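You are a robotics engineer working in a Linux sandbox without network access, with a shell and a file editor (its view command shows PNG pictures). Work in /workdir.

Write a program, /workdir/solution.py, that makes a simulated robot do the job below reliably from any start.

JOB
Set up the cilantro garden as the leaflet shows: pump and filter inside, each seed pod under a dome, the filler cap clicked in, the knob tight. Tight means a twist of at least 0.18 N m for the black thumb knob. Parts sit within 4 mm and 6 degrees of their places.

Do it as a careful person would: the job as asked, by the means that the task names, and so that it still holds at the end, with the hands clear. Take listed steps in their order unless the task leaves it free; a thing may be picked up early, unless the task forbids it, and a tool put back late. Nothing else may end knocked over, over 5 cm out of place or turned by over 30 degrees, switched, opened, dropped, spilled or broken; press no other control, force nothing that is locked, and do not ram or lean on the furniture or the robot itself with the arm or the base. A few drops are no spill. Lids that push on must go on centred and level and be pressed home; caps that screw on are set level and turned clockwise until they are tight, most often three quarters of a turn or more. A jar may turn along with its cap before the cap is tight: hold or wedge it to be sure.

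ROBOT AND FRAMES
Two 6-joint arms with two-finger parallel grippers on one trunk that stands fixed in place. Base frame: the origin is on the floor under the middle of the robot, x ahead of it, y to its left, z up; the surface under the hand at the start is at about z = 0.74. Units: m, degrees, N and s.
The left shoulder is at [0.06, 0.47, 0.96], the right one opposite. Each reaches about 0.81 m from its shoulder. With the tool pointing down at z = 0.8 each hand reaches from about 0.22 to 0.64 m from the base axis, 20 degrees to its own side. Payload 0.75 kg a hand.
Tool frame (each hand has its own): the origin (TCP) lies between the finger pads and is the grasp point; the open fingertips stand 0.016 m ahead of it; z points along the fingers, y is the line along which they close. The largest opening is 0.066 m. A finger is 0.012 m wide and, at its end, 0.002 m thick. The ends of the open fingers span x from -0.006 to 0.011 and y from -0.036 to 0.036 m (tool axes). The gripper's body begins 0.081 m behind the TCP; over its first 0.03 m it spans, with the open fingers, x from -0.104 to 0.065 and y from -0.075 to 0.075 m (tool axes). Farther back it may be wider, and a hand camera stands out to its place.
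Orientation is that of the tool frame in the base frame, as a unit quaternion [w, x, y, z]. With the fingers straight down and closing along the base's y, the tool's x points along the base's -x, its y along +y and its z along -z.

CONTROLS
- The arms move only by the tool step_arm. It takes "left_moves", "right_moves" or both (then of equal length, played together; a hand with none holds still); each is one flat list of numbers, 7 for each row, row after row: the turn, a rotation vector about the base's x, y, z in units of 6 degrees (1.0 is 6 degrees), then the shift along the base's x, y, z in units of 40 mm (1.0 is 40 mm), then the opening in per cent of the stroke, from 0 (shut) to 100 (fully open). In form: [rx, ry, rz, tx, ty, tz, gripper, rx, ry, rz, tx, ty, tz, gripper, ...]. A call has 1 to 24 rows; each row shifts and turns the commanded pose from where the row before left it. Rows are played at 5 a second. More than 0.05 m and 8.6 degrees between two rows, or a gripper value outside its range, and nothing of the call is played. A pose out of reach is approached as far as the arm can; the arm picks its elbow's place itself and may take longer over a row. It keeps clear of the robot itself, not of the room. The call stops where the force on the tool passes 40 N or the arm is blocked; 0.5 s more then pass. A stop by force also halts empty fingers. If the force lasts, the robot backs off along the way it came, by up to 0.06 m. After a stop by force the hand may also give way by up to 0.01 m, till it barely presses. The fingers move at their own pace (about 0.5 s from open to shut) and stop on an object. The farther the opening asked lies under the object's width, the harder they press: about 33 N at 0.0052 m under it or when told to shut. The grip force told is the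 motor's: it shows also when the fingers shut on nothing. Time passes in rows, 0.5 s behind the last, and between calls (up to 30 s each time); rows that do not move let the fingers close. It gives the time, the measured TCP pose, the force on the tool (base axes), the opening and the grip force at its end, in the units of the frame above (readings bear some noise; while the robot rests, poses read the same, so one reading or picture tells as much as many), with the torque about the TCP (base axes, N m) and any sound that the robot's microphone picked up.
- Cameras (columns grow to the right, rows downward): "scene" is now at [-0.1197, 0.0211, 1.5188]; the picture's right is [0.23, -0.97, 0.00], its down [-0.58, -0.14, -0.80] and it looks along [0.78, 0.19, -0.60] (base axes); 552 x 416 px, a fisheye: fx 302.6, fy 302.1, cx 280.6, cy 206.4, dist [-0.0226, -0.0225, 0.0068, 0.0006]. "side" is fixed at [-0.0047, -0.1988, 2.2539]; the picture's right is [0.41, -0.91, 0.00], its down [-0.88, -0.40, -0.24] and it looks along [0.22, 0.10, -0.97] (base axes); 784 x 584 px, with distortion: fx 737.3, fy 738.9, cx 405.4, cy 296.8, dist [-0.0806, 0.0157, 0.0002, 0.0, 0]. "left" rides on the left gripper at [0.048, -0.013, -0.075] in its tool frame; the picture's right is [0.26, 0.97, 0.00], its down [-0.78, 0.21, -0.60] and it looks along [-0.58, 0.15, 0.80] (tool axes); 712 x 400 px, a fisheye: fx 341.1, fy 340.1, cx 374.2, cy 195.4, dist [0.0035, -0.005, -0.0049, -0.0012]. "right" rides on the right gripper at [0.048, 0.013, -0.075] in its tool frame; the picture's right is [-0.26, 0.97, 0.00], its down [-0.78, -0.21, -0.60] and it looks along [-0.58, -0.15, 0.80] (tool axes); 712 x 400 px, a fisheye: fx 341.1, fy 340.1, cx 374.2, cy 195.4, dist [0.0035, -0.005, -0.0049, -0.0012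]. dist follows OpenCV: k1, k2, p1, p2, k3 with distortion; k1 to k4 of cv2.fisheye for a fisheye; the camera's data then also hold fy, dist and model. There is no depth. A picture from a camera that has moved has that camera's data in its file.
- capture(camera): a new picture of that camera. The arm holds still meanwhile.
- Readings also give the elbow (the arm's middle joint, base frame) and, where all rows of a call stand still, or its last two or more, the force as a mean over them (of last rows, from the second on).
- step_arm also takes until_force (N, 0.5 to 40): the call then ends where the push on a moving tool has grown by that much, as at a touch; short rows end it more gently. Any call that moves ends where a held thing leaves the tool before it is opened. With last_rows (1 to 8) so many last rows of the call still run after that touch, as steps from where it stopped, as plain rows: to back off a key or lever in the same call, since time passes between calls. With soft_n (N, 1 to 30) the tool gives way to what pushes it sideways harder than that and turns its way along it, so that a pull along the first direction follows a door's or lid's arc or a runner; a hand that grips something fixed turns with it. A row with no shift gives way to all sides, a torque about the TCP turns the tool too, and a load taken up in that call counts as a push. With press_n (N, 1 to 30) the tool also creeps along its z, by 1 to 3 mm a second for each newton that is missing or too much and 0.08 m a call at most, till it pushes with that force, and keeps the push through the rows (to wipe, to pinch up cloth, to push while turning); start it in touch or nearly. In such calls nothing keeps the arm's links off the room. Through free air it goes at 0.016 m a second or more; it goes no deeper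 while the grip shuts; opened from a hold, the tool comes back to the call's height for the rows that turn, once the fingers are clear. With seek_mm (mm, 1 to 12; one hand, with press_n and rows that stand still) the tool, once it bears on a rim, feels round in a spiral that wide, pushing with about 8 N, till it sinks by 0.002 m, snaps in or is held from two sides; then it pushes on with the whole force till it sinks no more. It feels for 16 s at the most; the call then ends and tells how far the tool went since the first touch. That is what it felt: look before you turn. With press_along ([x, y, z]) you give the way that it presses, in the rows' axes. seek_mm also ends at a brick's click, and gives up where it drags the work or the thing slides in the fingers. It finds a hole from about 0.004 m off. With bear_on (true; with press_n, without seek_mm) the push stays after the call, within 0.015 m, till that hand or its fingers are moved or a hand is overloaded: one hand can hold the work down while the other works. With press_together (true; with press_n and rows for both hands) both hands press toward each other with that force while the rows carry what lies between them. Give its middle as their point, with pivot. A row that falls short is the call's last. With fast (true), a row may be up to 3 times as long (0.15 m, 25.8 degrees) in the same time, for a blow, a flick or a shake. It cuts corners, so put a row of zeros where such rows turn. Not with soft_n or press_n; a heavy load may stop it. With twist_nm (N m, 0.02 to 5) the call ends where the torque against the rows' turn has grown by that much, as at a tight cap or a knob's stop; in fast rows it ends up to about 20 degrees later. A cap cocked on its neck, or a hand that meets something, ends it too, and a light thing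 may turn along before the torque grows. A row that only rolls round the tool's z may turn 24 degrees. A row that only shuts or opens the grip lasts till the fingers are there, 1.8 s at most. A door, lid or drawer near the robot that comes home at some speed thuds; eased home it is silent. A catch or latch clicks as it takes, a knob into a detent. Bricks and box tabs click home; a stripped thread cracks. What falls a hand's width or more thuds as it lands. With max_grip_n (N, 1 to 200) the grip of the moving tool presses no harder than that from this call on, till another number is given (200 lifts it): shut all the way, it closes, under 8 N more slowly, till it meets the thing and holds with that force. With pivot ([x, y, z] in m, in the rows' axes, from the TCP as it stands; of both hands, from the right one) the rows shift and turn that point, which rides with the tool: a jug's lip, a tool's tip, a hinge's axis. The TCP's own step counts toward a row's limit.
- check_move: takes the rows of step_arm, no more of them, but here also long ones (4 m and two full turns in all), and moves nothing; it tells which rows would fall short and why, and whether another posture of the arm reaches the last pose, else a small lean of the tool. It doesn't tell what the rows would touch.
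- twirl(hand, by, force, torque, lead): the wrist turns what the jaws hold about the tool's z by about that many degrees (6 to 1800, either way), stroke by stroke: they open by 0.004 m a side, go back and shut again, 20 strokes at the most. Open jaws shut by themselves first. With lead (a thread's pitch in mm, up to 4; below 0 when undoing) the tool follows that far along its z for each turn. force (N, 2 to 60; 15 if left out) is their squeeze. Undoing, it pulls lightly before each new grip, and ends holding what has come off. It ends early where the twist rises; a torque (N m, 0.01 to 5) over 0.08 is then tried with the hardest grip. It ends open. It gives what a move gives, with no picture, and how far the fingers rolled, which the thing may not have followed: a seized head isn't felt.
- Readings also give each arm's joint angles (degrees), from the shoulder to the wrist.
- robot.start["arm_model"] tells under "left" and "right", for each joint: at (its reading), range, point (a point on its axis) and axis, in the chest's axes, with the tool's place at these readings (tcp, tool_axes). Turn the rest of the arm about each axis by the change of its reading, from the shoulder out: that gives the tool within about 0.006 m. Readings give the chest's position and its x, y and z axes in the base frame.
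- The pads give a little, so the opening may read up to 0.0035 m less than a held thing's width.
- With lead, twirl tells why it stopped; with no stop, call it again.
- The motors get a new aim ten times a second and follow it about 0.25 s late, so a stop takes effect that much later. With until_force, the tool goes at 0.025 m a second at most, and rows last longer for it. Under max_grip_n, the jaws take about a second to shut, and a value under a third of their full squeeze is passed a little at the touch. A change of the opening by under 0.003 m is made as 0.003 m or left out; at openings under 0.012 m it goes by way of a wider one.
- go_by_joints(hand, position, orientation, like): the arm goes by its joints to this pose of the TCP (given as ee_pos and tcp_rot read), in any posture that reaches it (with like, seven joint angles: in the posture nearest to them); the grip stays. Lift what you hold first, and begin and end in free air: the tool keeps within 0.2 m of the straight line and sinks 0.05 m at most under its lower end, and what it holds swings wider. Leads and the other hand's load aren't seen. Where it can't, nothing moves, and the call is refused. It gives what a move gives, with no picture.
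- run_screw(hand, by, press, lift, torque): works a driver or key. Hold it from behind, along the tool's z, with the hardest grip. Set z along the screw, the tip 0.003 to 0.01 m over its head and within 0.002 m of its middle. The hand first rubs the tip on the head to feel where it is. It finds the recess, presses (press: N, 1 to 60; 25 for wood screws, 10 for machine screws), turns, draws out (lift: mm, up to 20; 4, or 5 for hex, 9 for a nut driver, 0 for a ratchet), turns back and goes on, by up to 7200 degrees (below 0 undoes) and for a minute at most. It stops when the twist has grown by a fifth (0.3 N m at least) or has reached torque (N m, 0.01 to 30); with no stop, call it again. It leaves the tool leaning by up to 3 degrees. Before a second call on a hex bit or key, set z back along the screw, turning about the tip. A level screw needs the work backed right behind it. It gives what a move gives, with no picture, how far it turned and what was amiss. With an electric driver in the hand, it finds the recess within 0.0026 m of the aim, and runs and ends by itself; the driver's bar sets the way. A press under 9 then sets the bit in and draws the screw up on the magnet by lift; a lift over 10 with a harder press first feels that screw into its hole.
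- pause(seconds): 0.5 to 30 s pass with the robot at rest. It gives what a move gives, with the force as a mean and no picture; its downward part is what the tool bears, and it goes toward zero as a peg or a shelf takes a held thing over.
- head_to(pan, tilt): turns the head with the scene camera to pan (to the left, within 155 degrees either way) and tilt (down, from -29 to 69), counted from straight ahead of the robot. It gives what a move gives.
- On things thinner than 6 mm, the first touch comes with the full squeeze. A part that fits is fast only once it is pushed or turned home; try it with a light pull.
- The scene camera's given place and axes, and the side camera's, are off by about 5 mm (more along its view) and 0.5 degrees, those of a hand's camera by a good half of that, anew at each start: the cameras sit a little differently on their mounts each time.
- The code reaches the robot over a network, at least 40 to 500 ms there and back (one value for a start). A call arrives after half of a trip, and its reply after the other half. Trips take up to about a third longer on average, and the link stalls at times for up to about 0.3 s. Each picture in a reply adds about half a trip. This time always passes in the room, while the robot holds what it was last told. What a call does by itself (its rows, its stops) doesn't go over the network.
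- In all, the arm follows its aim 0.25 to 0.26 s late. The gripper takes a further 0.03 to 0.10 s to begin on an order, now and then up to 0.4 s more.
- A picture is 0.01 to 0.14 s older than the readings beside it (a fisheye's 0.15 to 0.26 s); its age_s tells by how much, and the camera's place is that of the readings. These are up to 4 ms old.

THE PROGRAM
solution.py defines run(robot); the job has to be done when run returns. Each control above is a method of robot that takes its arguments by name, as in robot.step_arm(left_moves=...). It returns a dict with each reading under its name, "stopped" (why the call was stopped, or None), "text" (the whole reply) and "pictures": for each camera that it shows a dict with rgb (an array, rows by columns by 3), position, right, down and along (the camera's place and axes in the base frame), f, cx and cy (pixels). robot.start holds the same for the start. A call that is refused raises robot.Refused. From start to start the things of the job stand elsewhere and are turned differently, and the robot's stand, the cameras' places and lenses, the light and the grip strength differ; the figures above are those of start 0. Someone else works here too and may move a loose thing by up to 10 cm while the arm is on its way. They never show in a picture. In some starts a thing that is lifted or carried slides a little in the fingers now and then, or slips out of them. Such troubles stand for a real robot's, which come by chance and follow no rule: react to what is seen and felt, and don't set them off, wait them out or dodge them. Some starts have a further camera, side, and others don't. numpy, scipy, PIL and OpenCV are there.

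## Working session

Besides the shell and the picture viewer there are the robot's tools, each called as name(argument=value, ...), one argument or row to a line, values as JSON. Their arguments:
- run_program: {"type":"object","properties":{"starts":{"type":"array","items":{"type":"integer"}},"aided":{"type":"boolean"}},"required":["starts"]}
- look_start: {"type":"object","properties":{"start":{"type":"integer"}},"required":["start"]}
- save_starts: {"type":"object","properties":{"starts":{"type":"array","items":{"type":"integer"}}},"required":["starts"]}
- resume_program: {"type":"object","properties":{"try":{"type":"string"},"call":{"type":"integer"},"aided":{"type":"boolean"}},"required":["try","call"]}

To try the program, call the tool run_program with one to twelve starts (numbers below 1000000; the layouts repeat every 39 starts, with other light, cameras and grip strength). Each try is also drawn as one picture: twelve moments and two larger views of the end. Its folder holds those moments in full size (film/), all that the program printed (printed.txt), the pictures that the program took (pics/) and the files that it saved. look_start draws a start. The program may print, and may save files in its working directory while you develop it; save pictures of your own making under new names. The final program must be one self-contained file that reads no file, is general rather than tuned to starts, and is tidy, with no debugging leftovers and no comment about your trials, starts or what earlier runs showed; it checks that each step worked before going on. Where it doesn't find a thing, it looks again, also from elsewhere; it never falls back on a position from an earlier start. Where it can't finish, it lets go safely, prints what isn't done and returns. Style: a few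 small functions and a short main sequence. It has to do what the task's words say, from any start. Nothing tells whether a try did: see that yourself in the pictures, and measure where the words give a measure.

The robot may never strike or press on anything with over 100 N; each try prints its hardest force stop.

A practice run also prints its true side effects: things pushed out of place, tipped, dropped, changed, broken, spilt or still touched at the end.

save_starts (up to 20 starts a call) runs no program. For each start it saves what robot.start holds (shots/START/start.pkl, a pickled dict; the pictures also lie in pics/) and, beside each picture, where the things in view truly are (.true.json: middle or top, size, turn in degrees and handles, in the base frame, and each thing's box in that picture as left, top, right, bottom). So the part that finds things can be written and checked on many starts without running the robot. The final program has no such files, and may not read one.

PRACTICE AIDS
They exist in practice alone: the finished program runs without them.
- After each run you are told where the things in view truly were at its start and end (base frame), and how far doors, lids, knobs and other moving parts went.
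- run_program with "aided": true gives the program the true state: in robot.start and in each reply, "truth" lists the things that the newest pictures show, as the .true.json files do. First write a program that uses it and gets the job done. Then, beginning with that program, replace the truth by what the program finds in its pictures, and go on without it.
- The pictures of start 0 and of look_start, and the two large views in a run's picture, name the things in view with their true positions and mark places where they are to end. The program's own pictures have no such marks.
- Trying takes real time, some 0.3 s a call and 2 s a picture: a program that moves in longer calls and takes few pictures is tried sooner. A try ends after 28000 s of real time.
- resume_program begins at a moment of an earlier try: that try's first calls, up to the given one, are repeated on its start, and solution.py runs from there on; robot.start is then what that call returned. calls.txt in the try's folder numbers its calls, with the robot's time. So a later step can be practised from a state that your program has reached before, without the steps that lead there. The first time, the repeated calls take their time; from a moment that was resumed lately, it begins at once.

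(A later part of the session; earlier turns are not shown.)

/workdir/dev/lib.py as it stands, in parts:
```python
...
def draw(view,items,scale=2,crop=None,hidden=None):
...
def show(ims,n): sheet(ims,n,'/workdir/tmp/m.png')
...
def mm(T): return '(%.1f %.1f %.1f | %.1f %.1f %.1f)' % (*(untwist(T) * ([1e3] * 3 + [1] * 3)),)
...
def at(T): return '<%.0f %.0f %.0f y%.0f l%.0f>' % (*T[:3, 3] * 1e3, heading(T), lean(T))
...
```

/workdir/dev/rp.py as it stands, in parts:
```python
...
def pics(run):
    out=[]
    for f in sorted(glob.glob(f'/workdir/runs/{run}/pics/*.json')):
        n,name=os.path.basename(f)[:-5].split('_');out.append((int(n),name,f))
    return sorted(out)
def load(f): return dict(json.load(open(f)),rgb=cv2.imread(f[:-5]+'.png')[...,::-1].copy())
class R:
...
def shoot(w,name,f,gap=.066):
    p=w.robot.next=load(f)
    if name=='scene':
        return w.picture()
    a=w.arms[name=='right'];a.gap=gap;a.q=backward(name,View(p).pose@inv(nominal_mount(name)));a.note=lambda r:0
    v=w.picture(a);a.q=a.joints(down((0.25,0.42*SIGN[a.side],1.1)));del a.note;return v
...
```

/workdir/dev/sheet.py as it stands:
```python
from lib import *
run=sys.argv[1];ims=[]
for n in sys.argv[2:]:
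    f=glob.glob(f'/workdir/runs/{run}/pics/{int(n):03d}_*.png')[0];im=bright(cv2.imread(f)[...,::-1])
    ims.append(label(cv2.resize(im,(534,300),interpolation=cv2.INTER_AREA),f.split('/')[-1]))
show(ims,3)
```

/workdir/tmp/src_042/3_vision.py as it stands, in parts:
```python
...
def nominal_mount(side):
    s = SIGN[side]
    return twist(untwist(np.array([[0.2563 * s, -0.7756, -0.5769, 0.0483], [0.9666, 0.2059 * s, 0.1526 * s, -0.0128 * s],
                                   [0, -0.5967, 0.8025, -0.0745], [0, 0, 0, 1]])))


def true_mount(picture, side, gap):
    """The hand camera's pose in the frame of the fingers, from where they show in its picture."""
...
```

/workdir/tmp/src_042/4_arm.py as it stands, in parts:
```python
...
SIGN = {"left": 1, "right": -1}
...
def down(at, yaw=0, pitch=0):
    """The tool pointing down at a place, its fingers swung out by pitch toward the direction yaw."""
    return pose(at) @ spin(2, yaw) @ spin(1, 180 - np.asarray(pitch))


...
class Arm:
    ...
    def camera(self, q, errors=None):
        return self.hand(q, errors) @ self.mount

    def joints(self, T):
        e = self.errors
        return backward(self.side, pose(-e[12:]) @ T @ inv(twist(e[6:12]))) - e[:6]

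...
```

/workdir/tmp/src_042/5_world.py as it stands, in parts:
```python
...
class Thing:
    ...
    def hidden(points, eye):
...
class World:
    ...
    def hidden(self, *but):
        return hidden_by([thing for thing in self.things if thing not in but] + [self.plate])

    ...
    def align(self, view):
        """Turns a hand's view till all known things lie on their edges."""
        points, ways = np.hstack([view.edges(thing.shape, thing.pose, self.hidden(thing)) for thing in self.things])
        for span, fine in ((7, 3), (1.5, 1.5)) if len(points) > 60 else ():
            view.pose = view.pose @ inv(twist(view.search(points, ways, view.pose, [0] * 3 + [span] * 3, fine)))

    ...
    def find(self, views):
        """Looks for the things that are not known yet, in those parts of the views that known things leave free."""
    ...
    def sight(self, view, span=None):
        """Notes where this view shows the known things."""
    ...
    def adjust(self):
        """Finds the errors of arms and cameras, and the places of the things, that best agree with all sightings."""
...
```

View /workdir/tmp/m.png

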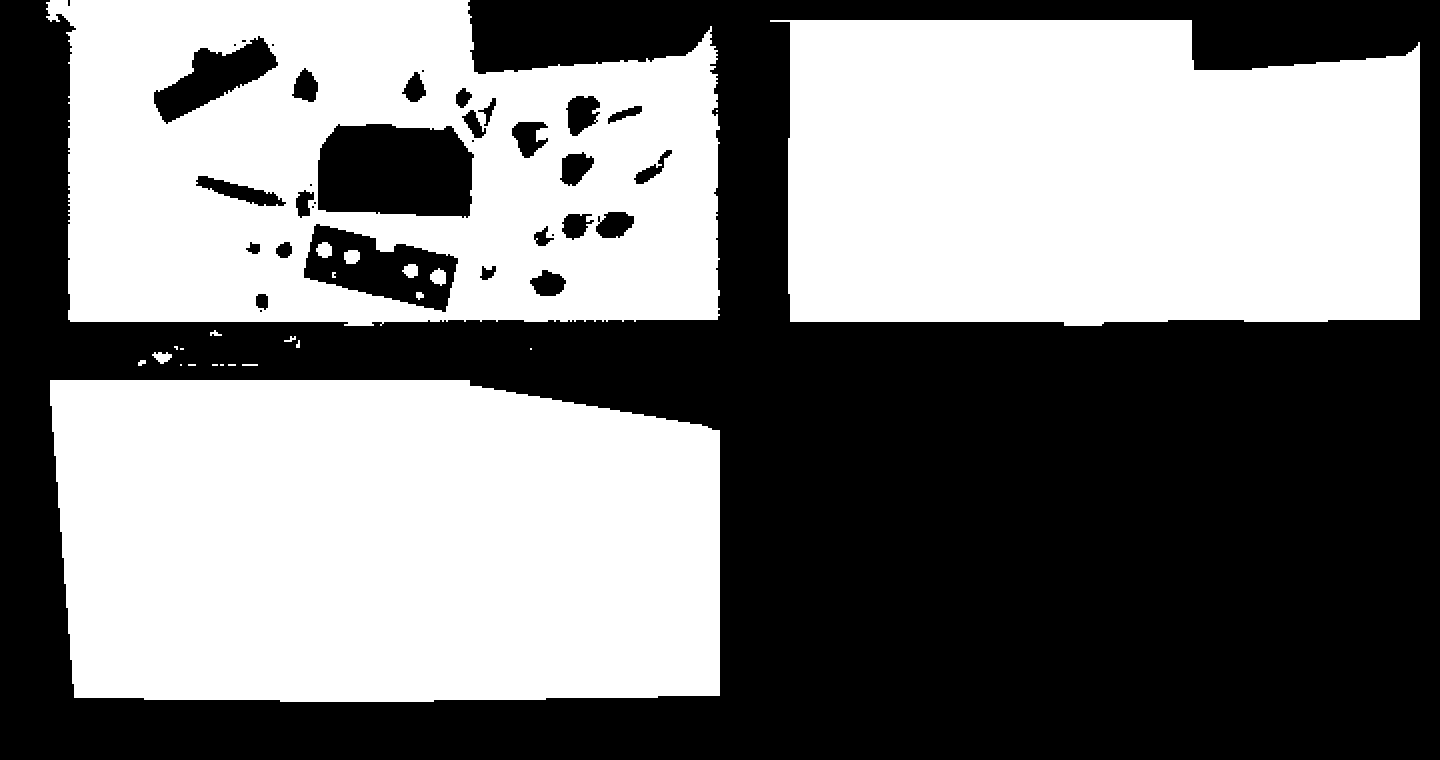

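```bash
cd /workdir/dev; . ~/.env; cat > t44.py <<'E'
from rp import *
run=sys.argv[1]
w=World(R());P=[p for p in pics(run) if p[0]>0][:15]
for a in w.arms:
    a.q=a.joints(down((0.25,0.42*SIGN[a.side],1.1)));a.mount=true_mount(load([p for p in pics(run) if p[1]==a.side][0][2]),a.side,.066);print(mm(inv(nominal_mount(a.side))@a.mount))
V=[shoot(w,n,f) for _,n,f in P]
w.find(V[:1]);print(len(w.things),' '.join(t.kind.name+at(t.pose) for t in w.things));ims=[]
for v,p in zip(V,P):
    T0=v.pose
    if v is not V[0]:
        T0=v.pose=v.shot.camera();w.align(v)
    n0={t:len(t.sightings) for t in w.things}
    w.sight(v,[.008,.008,0,0,0,0]);T1=v.pose;w.adjust()
    a=v.shot.rig
    print(p[0],p[1],mm(T1@inv(T0))[-18:],[t.kind.name for t in w.things if len(t.sightings)>n0[t]],(a.errors*([1]*6+[1e3]*3+[1]*3+[1e3]*3)).round(1) if a is not w.head else '')
    if p[1]!='left': ims.append(draw(v,[(t.shape,t.pose) for t in w.things],1,(600,400),w.hidden()))
pickle.dump(0,open('/dev/null','wb'))
show(ims,3)
E
grep -n "def draw" -A14 lib.py; python t44.py 042_start76; sed -n 1,95p src/4_arm.py
```

```text
7:def draw(view,items,scale=2,crop=None,hidden=None):
8-    im=cv2.resize(bright(view.rgb),None,fx=scale,fy=scale,interpolation=cv2.INTER_CUBIC);pts=[]
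9-    for k,(shape,T) in enumerate(items):
10-        P,D=view.edges(shape,T,hidden);uv=(view.project(P)+.5)*scale-.5;pts.append(uv)
11-        for u in uv: cv2.circle(im,tuple(np.round(u*16).astype(int)),12,[(255,0,255),(0,255,255),(255,255,0),(0,255,0)][k%4],-1,cv2.LINE_AA,4)
12-    if crop:
13-        c=np.vstack(pts);c=(c.min(0)+c.max(0))/2 if len(c) else np.array([356,200])*scale
14-        im=cv2.getRectSubPix(im,crop,tuple(float(v) for v in np.round(c)))
15-    return im
16-def label(im,t): cv2.putText(im,str(t),(4,14),0,.45,(255,255,255),3);cv2.putText(im,str(t),(4,14),0,.45,(200,0,0),1);return im
17-def show(ims,n): sheet(ims,n,'/workdir/tmp/m.png')
18-NAMES={'garden tank':'tank','green deck':'deck','water pump':'pump','blue filter':'filter','net basket':'basket','cilantro seed pod':'pod','clear dome':'dome'}
19-def truths(l): return [(NAMES[t['name']],pose([*t['centre'][:2],t['foot_top_z'][0]],[0,0,t['yaw']])) for t in l['truth']]
20-class Fake:
21-    def __init__(s,start): s.start=start
(2.0 4.0 -2.9 | -0.1 0.1 0.0)
(-2.1 0.7 -1.3 | -0.0 -0.0 0.0)
21 deck<347 -40 740 y-104 l0> tank<515 -70 740 y-94 l0> lamp<758 302 740 y-65 l0> post<522 321 747 y-16 l90> gauge<388 209 740 y-0 l0> cap<384 150 740 y0 l0> filter<469 112 740 y97 l0> knob<437 -429 740 y0 l0> pump<698 104 740 y88 l0> basket<684 -206 740 y-0 l0> basket<579 -335 740 y-0 l0> basket<619 -429 740 y0 l0> pod<332 -250 740 y-0 l0> pod<515 -554 740 y0 l0> pod<396 -358 740 y-0 l0> pod<611 -239 740 y0 l0> dome<524 -420 740 y0 l0> dome<415 -490 740 y0 l0> dome<302 -363 740 y0 l0> dome<696 -112 740 y-0 l0> block<399 301 740 y173 l0>
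5 scene .0 | 0.0 -0.0 0.0) ['deck', 'tank', 'lamp', 'post', 'gauge', 'cap', 'filter', 'knob', 'pump', 'basket', 'basket', 'basket', 'pod', 'pod', 'pod', 'pod', 'dome', 'dome', 'dome', 'dome', 'block'] 
8 left .1 | 2.1 0.2 -0.6) ['post', 'gauge', 'filter', 'block'] [ 0.   0.4 -0.   1.4  1.2  0.1 -0.1  0.  -0.1 -0.   0.1  0.   0.5 -0.1  0.1]
12 left .2 | -0.6 0.0 0.1) ['deck', 'lamp', 'post', 'gauge', 'cap', 'block'] [-0.2  0.1  0.   0.8  2.  -0.1 -0.3  0.   0.  -0.   0.1 -0.   0.8  0.2  0.3]
15 left 0.1 | 0.3 0.2 0.1) ['deck', 'tank', 'lamp', 'post', 'gauge', 'cap', 'filter', 'pump', 'dome', 'block'] [-0.2  0.2 -0.1  0.4  2.3  0.1  0.  -0.2 -0.1 -0.1  0.   0.   1.3  0.6  0.5]
19 left 0.0 | 0.0 0.0 0.0) ['deck', 'tank', 'post', 'gauge', 'cap', 'filter'] [-0.2  0.2 -0.1  0.2  2.2  0.2 -0.  -0.1  0.2 -0.2  0.1  0.   1.3  0.7  0.7]
23 left .0 | -0.0 0.0 0.0) ['deck', 'tank', 'post', 'gauge', 'cap', 'filter', 'pump', 'dome', 'block'] [-0.2  0.2 -0.1  0.3  2.2  0.1 -0.  -0.4  0.2 -0.2  0.1  0.   1.3  0.6  0.7]
26 left .8 | 0.1 -0.1 0.2) ['deck', 'tank', 'lamp', 'post', 'filter', 'pump', 'basket', 'pod', 'dome'] [-0.1  0.2 -0.1  0.3  2.2  0.2  0.1 -0.3  0.3 -0.2  0.1  0.   1.3  0.7  0.6]
30 left 4 | 0.0 -0.5 -0.3) ['deck', 'tank', 'lamp', 'cap', 'filter', 'pump', 'pod'] [-0.2  0.1  0.   0.3  2.1  0.1  0.1  0.1  0.1 -0.2  0.2  0.   1.3  0.7  0.8]
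35 right 6.0 | 1.2 1.7 0.3) ['tank', 'knob', 'basket', 'basket', 'pod', 'pod', 'dome', 'dome', 'dome'] [-0.  -0.1  0.   1.3  1.3 -0.9  0.  -0.  -0.1 -0.   0.  -0.  -0.  -0.1  0.3]
39 right 2 | -0.4 -0.2 0.2) ['deck', 'basket', 'basket', 'basket', 'pod', 'pod', 'pod', 'dome', 'dome'] [-0.4 -0.5  0.1  1.1  1.5 -1.4 -0.3  0.1  0.1  0.   0.1 -0.   0.2  0.1  0.2]
42 right  | -0.0 -0.0 -0.0) ['deck', 'tank', 'pump', 'basket', 'basket', 'basket', 'pod', 'dome', 'dome'] [-0.2 -0.1 -0.2  1.1  1.3 -1.3 -0.5 -0.1  0.2 -0.1  0.2 -0.  -0.  -0.5  0.8]
46 right 0 | -0.0 -0.0 0.0) ['deck', 'tank', 'cap', 'filter', 'pod', 'pod', 'pod', 'dome', 'dome', 'dome'] [-0.2 -0.1 -0.2  1.2  1.3 -1.4 -0.5 -0.1  0.4 -0.   0.3 -0.  -0.  -0.8  1.3]
50 right .0 | -0.0 0.0 0.0) ['deck', 'tank', 'gauge', 'cap', 'pump', 'basket', 'pod', 'pod', 'pod', 'dome', 'dome', 'dome', 'block'] [-0.2  0.1 -0.2  1.1  1.3 -1.4 -0.1  0.4  0.6 -0.   0.1 -0.   0.  -1.   2.2]
53 right .0 | 0.0 0.0 -0.0) ['deck', 'tank', 'post', 'cap', 'filter', 'pump', 'basket', 'pod', 'dome'] [-0.2  0.1 -0.2  1.1  1.4 -1.4  0.2  0.4  0.3 -0.1 -0.  -0.   0.  -1.   1.4]
57 right .0 | 0.0 0.0 -0.0) ['deck', 'tank', 'post', 'gauge', 'cap', 'filter', 'pump', 'dome', 'block'] [-0.3  0.2 -0.3  1.1  1.4 -1.4  0.4  0.6  0.5 -0.1 -0.  -0.   0.1 -0.9  1.4]
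# ---------------------------------------------------------------- arms

SIGN = {"left": 1, "right": -1}
UPPER_ARM, FOREARM, WRIST = np.array([0.0595, 0, 0.3]), 0.3, 0.2
LOWEST = np.array([-130, -95, 28, -110, 11, -168])
HIGHEST = np.array([130, 73, 165, 110, 120, 168])
FRICTION, FRICTION_BY_REACH = np.array([0.24, 0.1, 0.34, 0.12, 0.1, 0.24]), np.array([0, 1.38, 0, 0, 0, 0])
SAG = np.array([0, 1.1, 1.1, 0, 0, 0])
STIFFNESS = np.array([80, 170, 225, 44, 87, 25])
DOUBT = np.array([0.8] * 3 + [2.0] * 3 + [0.001] * 3 + [0.3] * 3 + [0.002] * 3)
OPEN = 0.066
PAD, TIP = pose((0.003, 0, 0.011)), pose((0.003, 0, 0.016))
BODY = np.vstack([grid((-35, 0, 35), np.linspace(-75, 75, 7), (-81, -115)),
                  grid((-104, -80, -55), (-35, -12, 12, 35), (-81, -110, -140)),
                  grid((45, 65), (-30, 0, 30), (-65, -90, -115)),
                  grid((-40, 0, 40), (-40, 0, 40), (-150, -190, -230))]) / 1000


def shoulder(side):
    return np.array([0.06, 0.47 * SIGN[side], 0.96])


def forward(side, q):
    waist = spin(2, q[..., 0])
    forearm = waist @ spin(1, q[..., 1] + q[..., 2])
    T = forearm @ spin(2, q[..., 3]) @ spin(1, q[..., 4]) @ spin(2, q[..., 5])
    elbow = shoulder(side) + (waist @ spin(1, q[..., 1]))[..., :3, :3] @ UPPER_ARM
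    T[..., :3, 3] = elbow + forearm[..., :3, 2] * FOREARM + T[..., :3, 2] * WRIST
    return T


def backward(side, T):
    x, y, z = np.moveaxis(T[..., :3, 3] - T[..., :3, 2] * WRIST - shoulder(side), -1, 0)
    upper, offset = norm(UPPER_ARM), np.arctan2(UPPER_ARM[0], UPPER_ARM[2])
    bend = np.arccos(np.clip((x * x + y * y + z * z - upper ** 2 - FOREARM ** 2) / (2 * upper * FOREARM), -1, 1))
    slope = np.arctan2(np.hypot(x, y), z) - np.arctan2(FOREARM * np.sin(bend), upper + FOREARM * np.cos(bend))
    q = np.degrees([np.arctan2(y, x), slope - offset, bend + offset])
    W = spin(1, -q[1] - q[2]) @ spin(2, -q[0]) @ T
    wrist = np.degrees([np.arctan2(W[..., 1, 2], W[..., 0, 2]), np.radians(lean(W)),
                        np.arctan2(W[..., 2, 1], -W[..., 2, 0])])
    return np.moveaxis(np.concatenate([q, wrist]), 0, -1)


def give(side, q, force):
    """How far the joints' aims have to lead them for the tool to push with this force."""
    levers = (forward(side, q + 0.01 * np.eye(6)) - forward(side, q))[:, :3, 3] / np.radians(0.01)
    return np.degrees(levers @ force / STIFFNESS)


def down(at, yaw=0, pitch=0):
    """The tool pointing down at a place, its fingers swung out by pitch toward the direction yaw."""
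    return pose(at) @ spin(2, yaw) @ spin(1, 180 - np.asarray(pitch))


def hand_points(gap):
    """Points all over the gripper, in the tool's frame."""
    tip, base = (np.vstack([c, (c + c[[1, 3, 0, 2]]) / 2]) for c in (FINGER[:4], FINGER[4:]))
    finger = tip + (base - tip) * np.linspace(0, 1, 11)[:, None, None] ** 1.5
    return np.vstack(both_fingers(np.vstack([*finger, KNUCKLE]), gap) + [BODY])


def carried(T, points):
    """The points at each of many poses."""
    return points @ np.swapaxes(T[..., :3, :3], -1, -2) + T[..., None, :3, 3]


class Arm:
    """One arm, with the errors of its readings: six joint offsets, a tool offset and a base offset."""

    def __init__(self, robot, side):
        self.robot, self.side = robot, side
        self.errors, self.doubt, self.lead = np.zeros(15), DOUBT, np.zeros(6)
        self.opening, self.parked, self.clicked = 100.0, True, False
        self.meant = self.push = None
        self.axis = np.array([0, 0, -1.0])
        self.load = self.held = self.grasp = self.width = None
        self.note(robot.start)
        self.mount = true_mount(robot.start["pictures"][side], side, self.gap)

    def note(self, reply):
        w, *axis = reply[self.side + "_tcp_rot"]
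        turn = unit(np.array(axis)) * 2 * np.degrees(np.arctan2(norm(axis), w))
        self.q = backward(self.side, pose(reply[self.side + "_ee_pos"], turn))
        self.gap, self.reply = reply[self.side + "_finger_gap"], reply
        if self.push is None or reply.get("stopped"):
            self.meant, self.push = self.q, None
        if reply.get("stopped"):
            self.axis = forward(self.side, self.q)[:3, 2]
        self.clicked |= "snap" in str(reply.get("heard"))
        self.force = np.array(reply.get(self.side + "_mean force") or reply[self.side + "_force"])
        return reply

    def hand(self, q=None, errors=None):
        """Where the tool truly is at these joint readings."""
        q, e = self.q if q is None else q, self.errors if errors is None else errors
```

View /workdir/tmp/m.png

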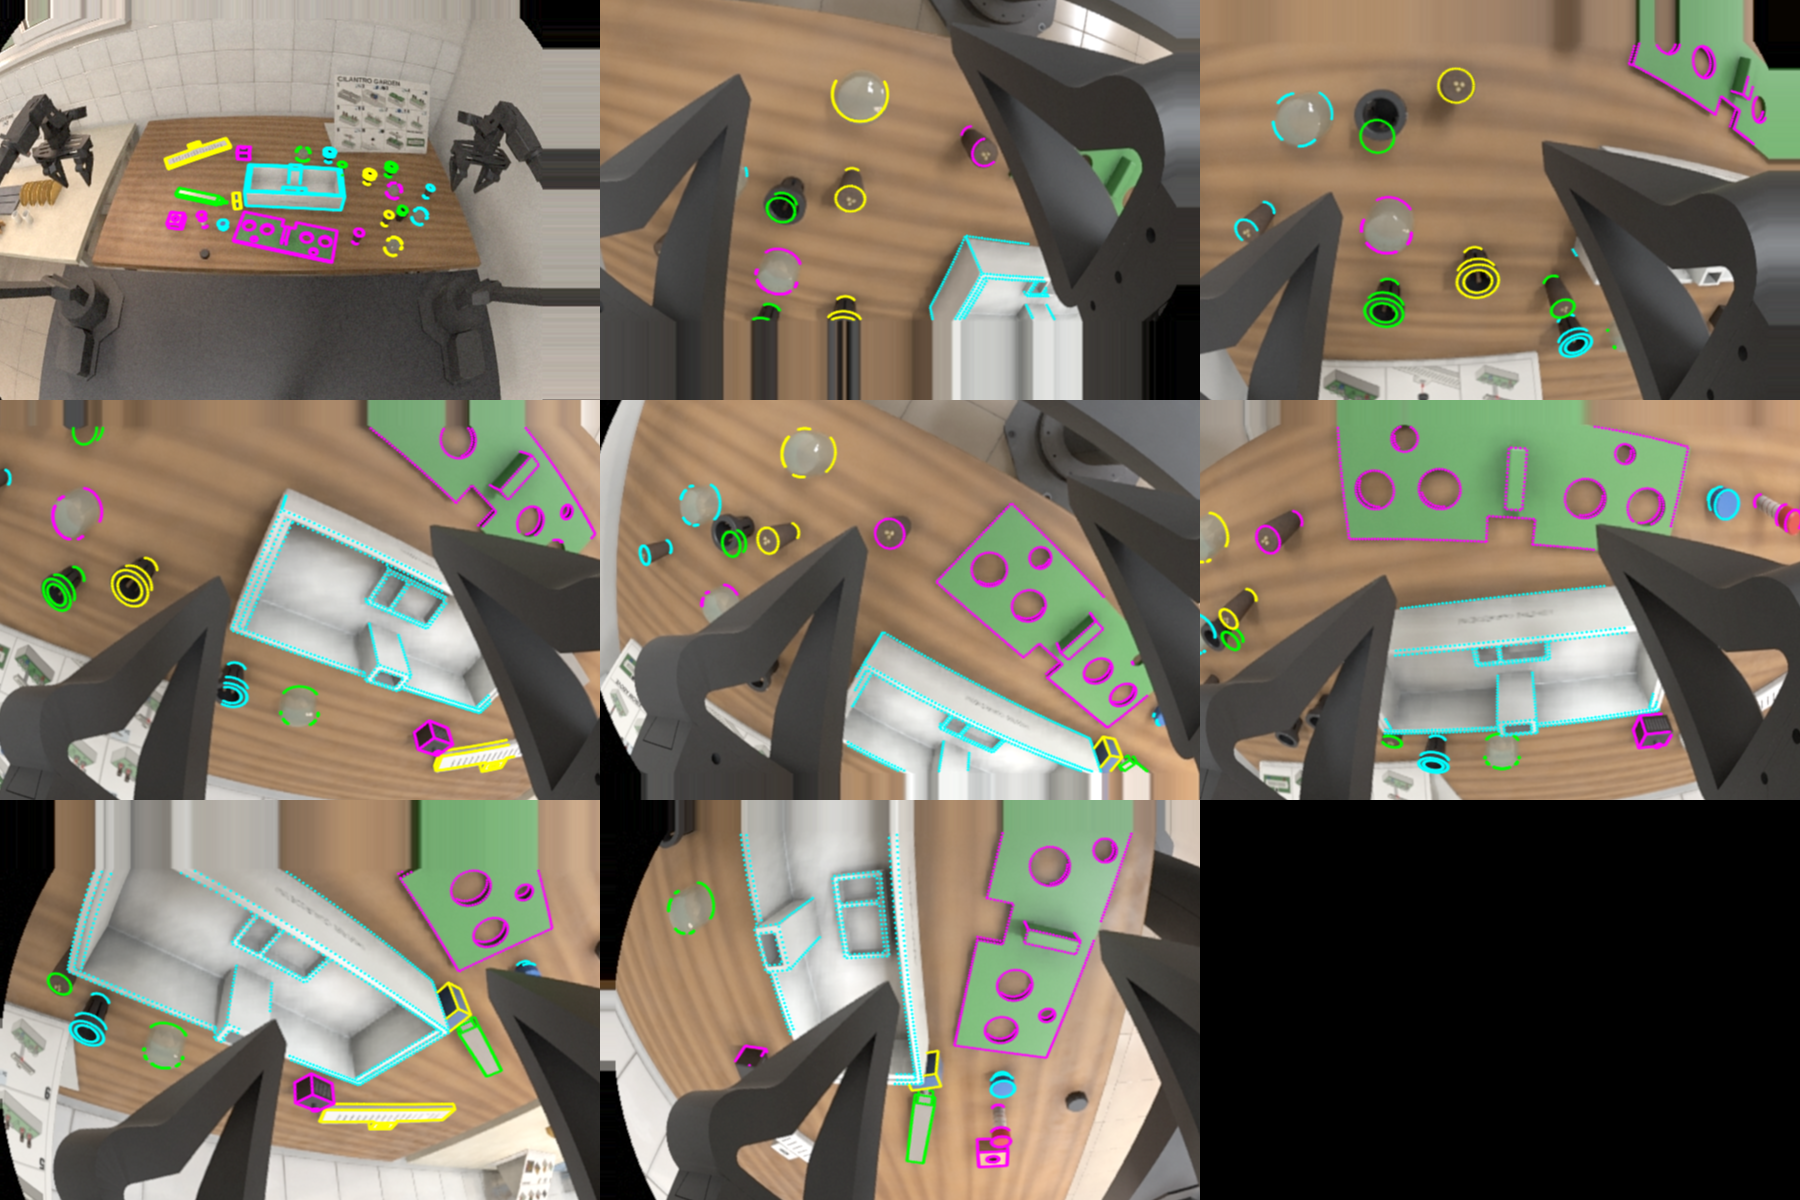

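```bash
cd /workdir/dev; . ~/.env; python sheet.py 042_start68 304 313 317 325 335 338 347 356 359 368 380 383 391 402 406; cp ../tmp/m.png ../tmp/m1.png;  python sheet.py 042_start70 328 340 343 351 361 364 373 381 384 387 394 397 401 406 409; cp ../tmp/m.png ../tmp/m2.png; python sheet.py 042_start74 344 353 356 369 380 383 392 404 407 410 418 421 424 427 437 445 449 458
```

```text
(no output)
```

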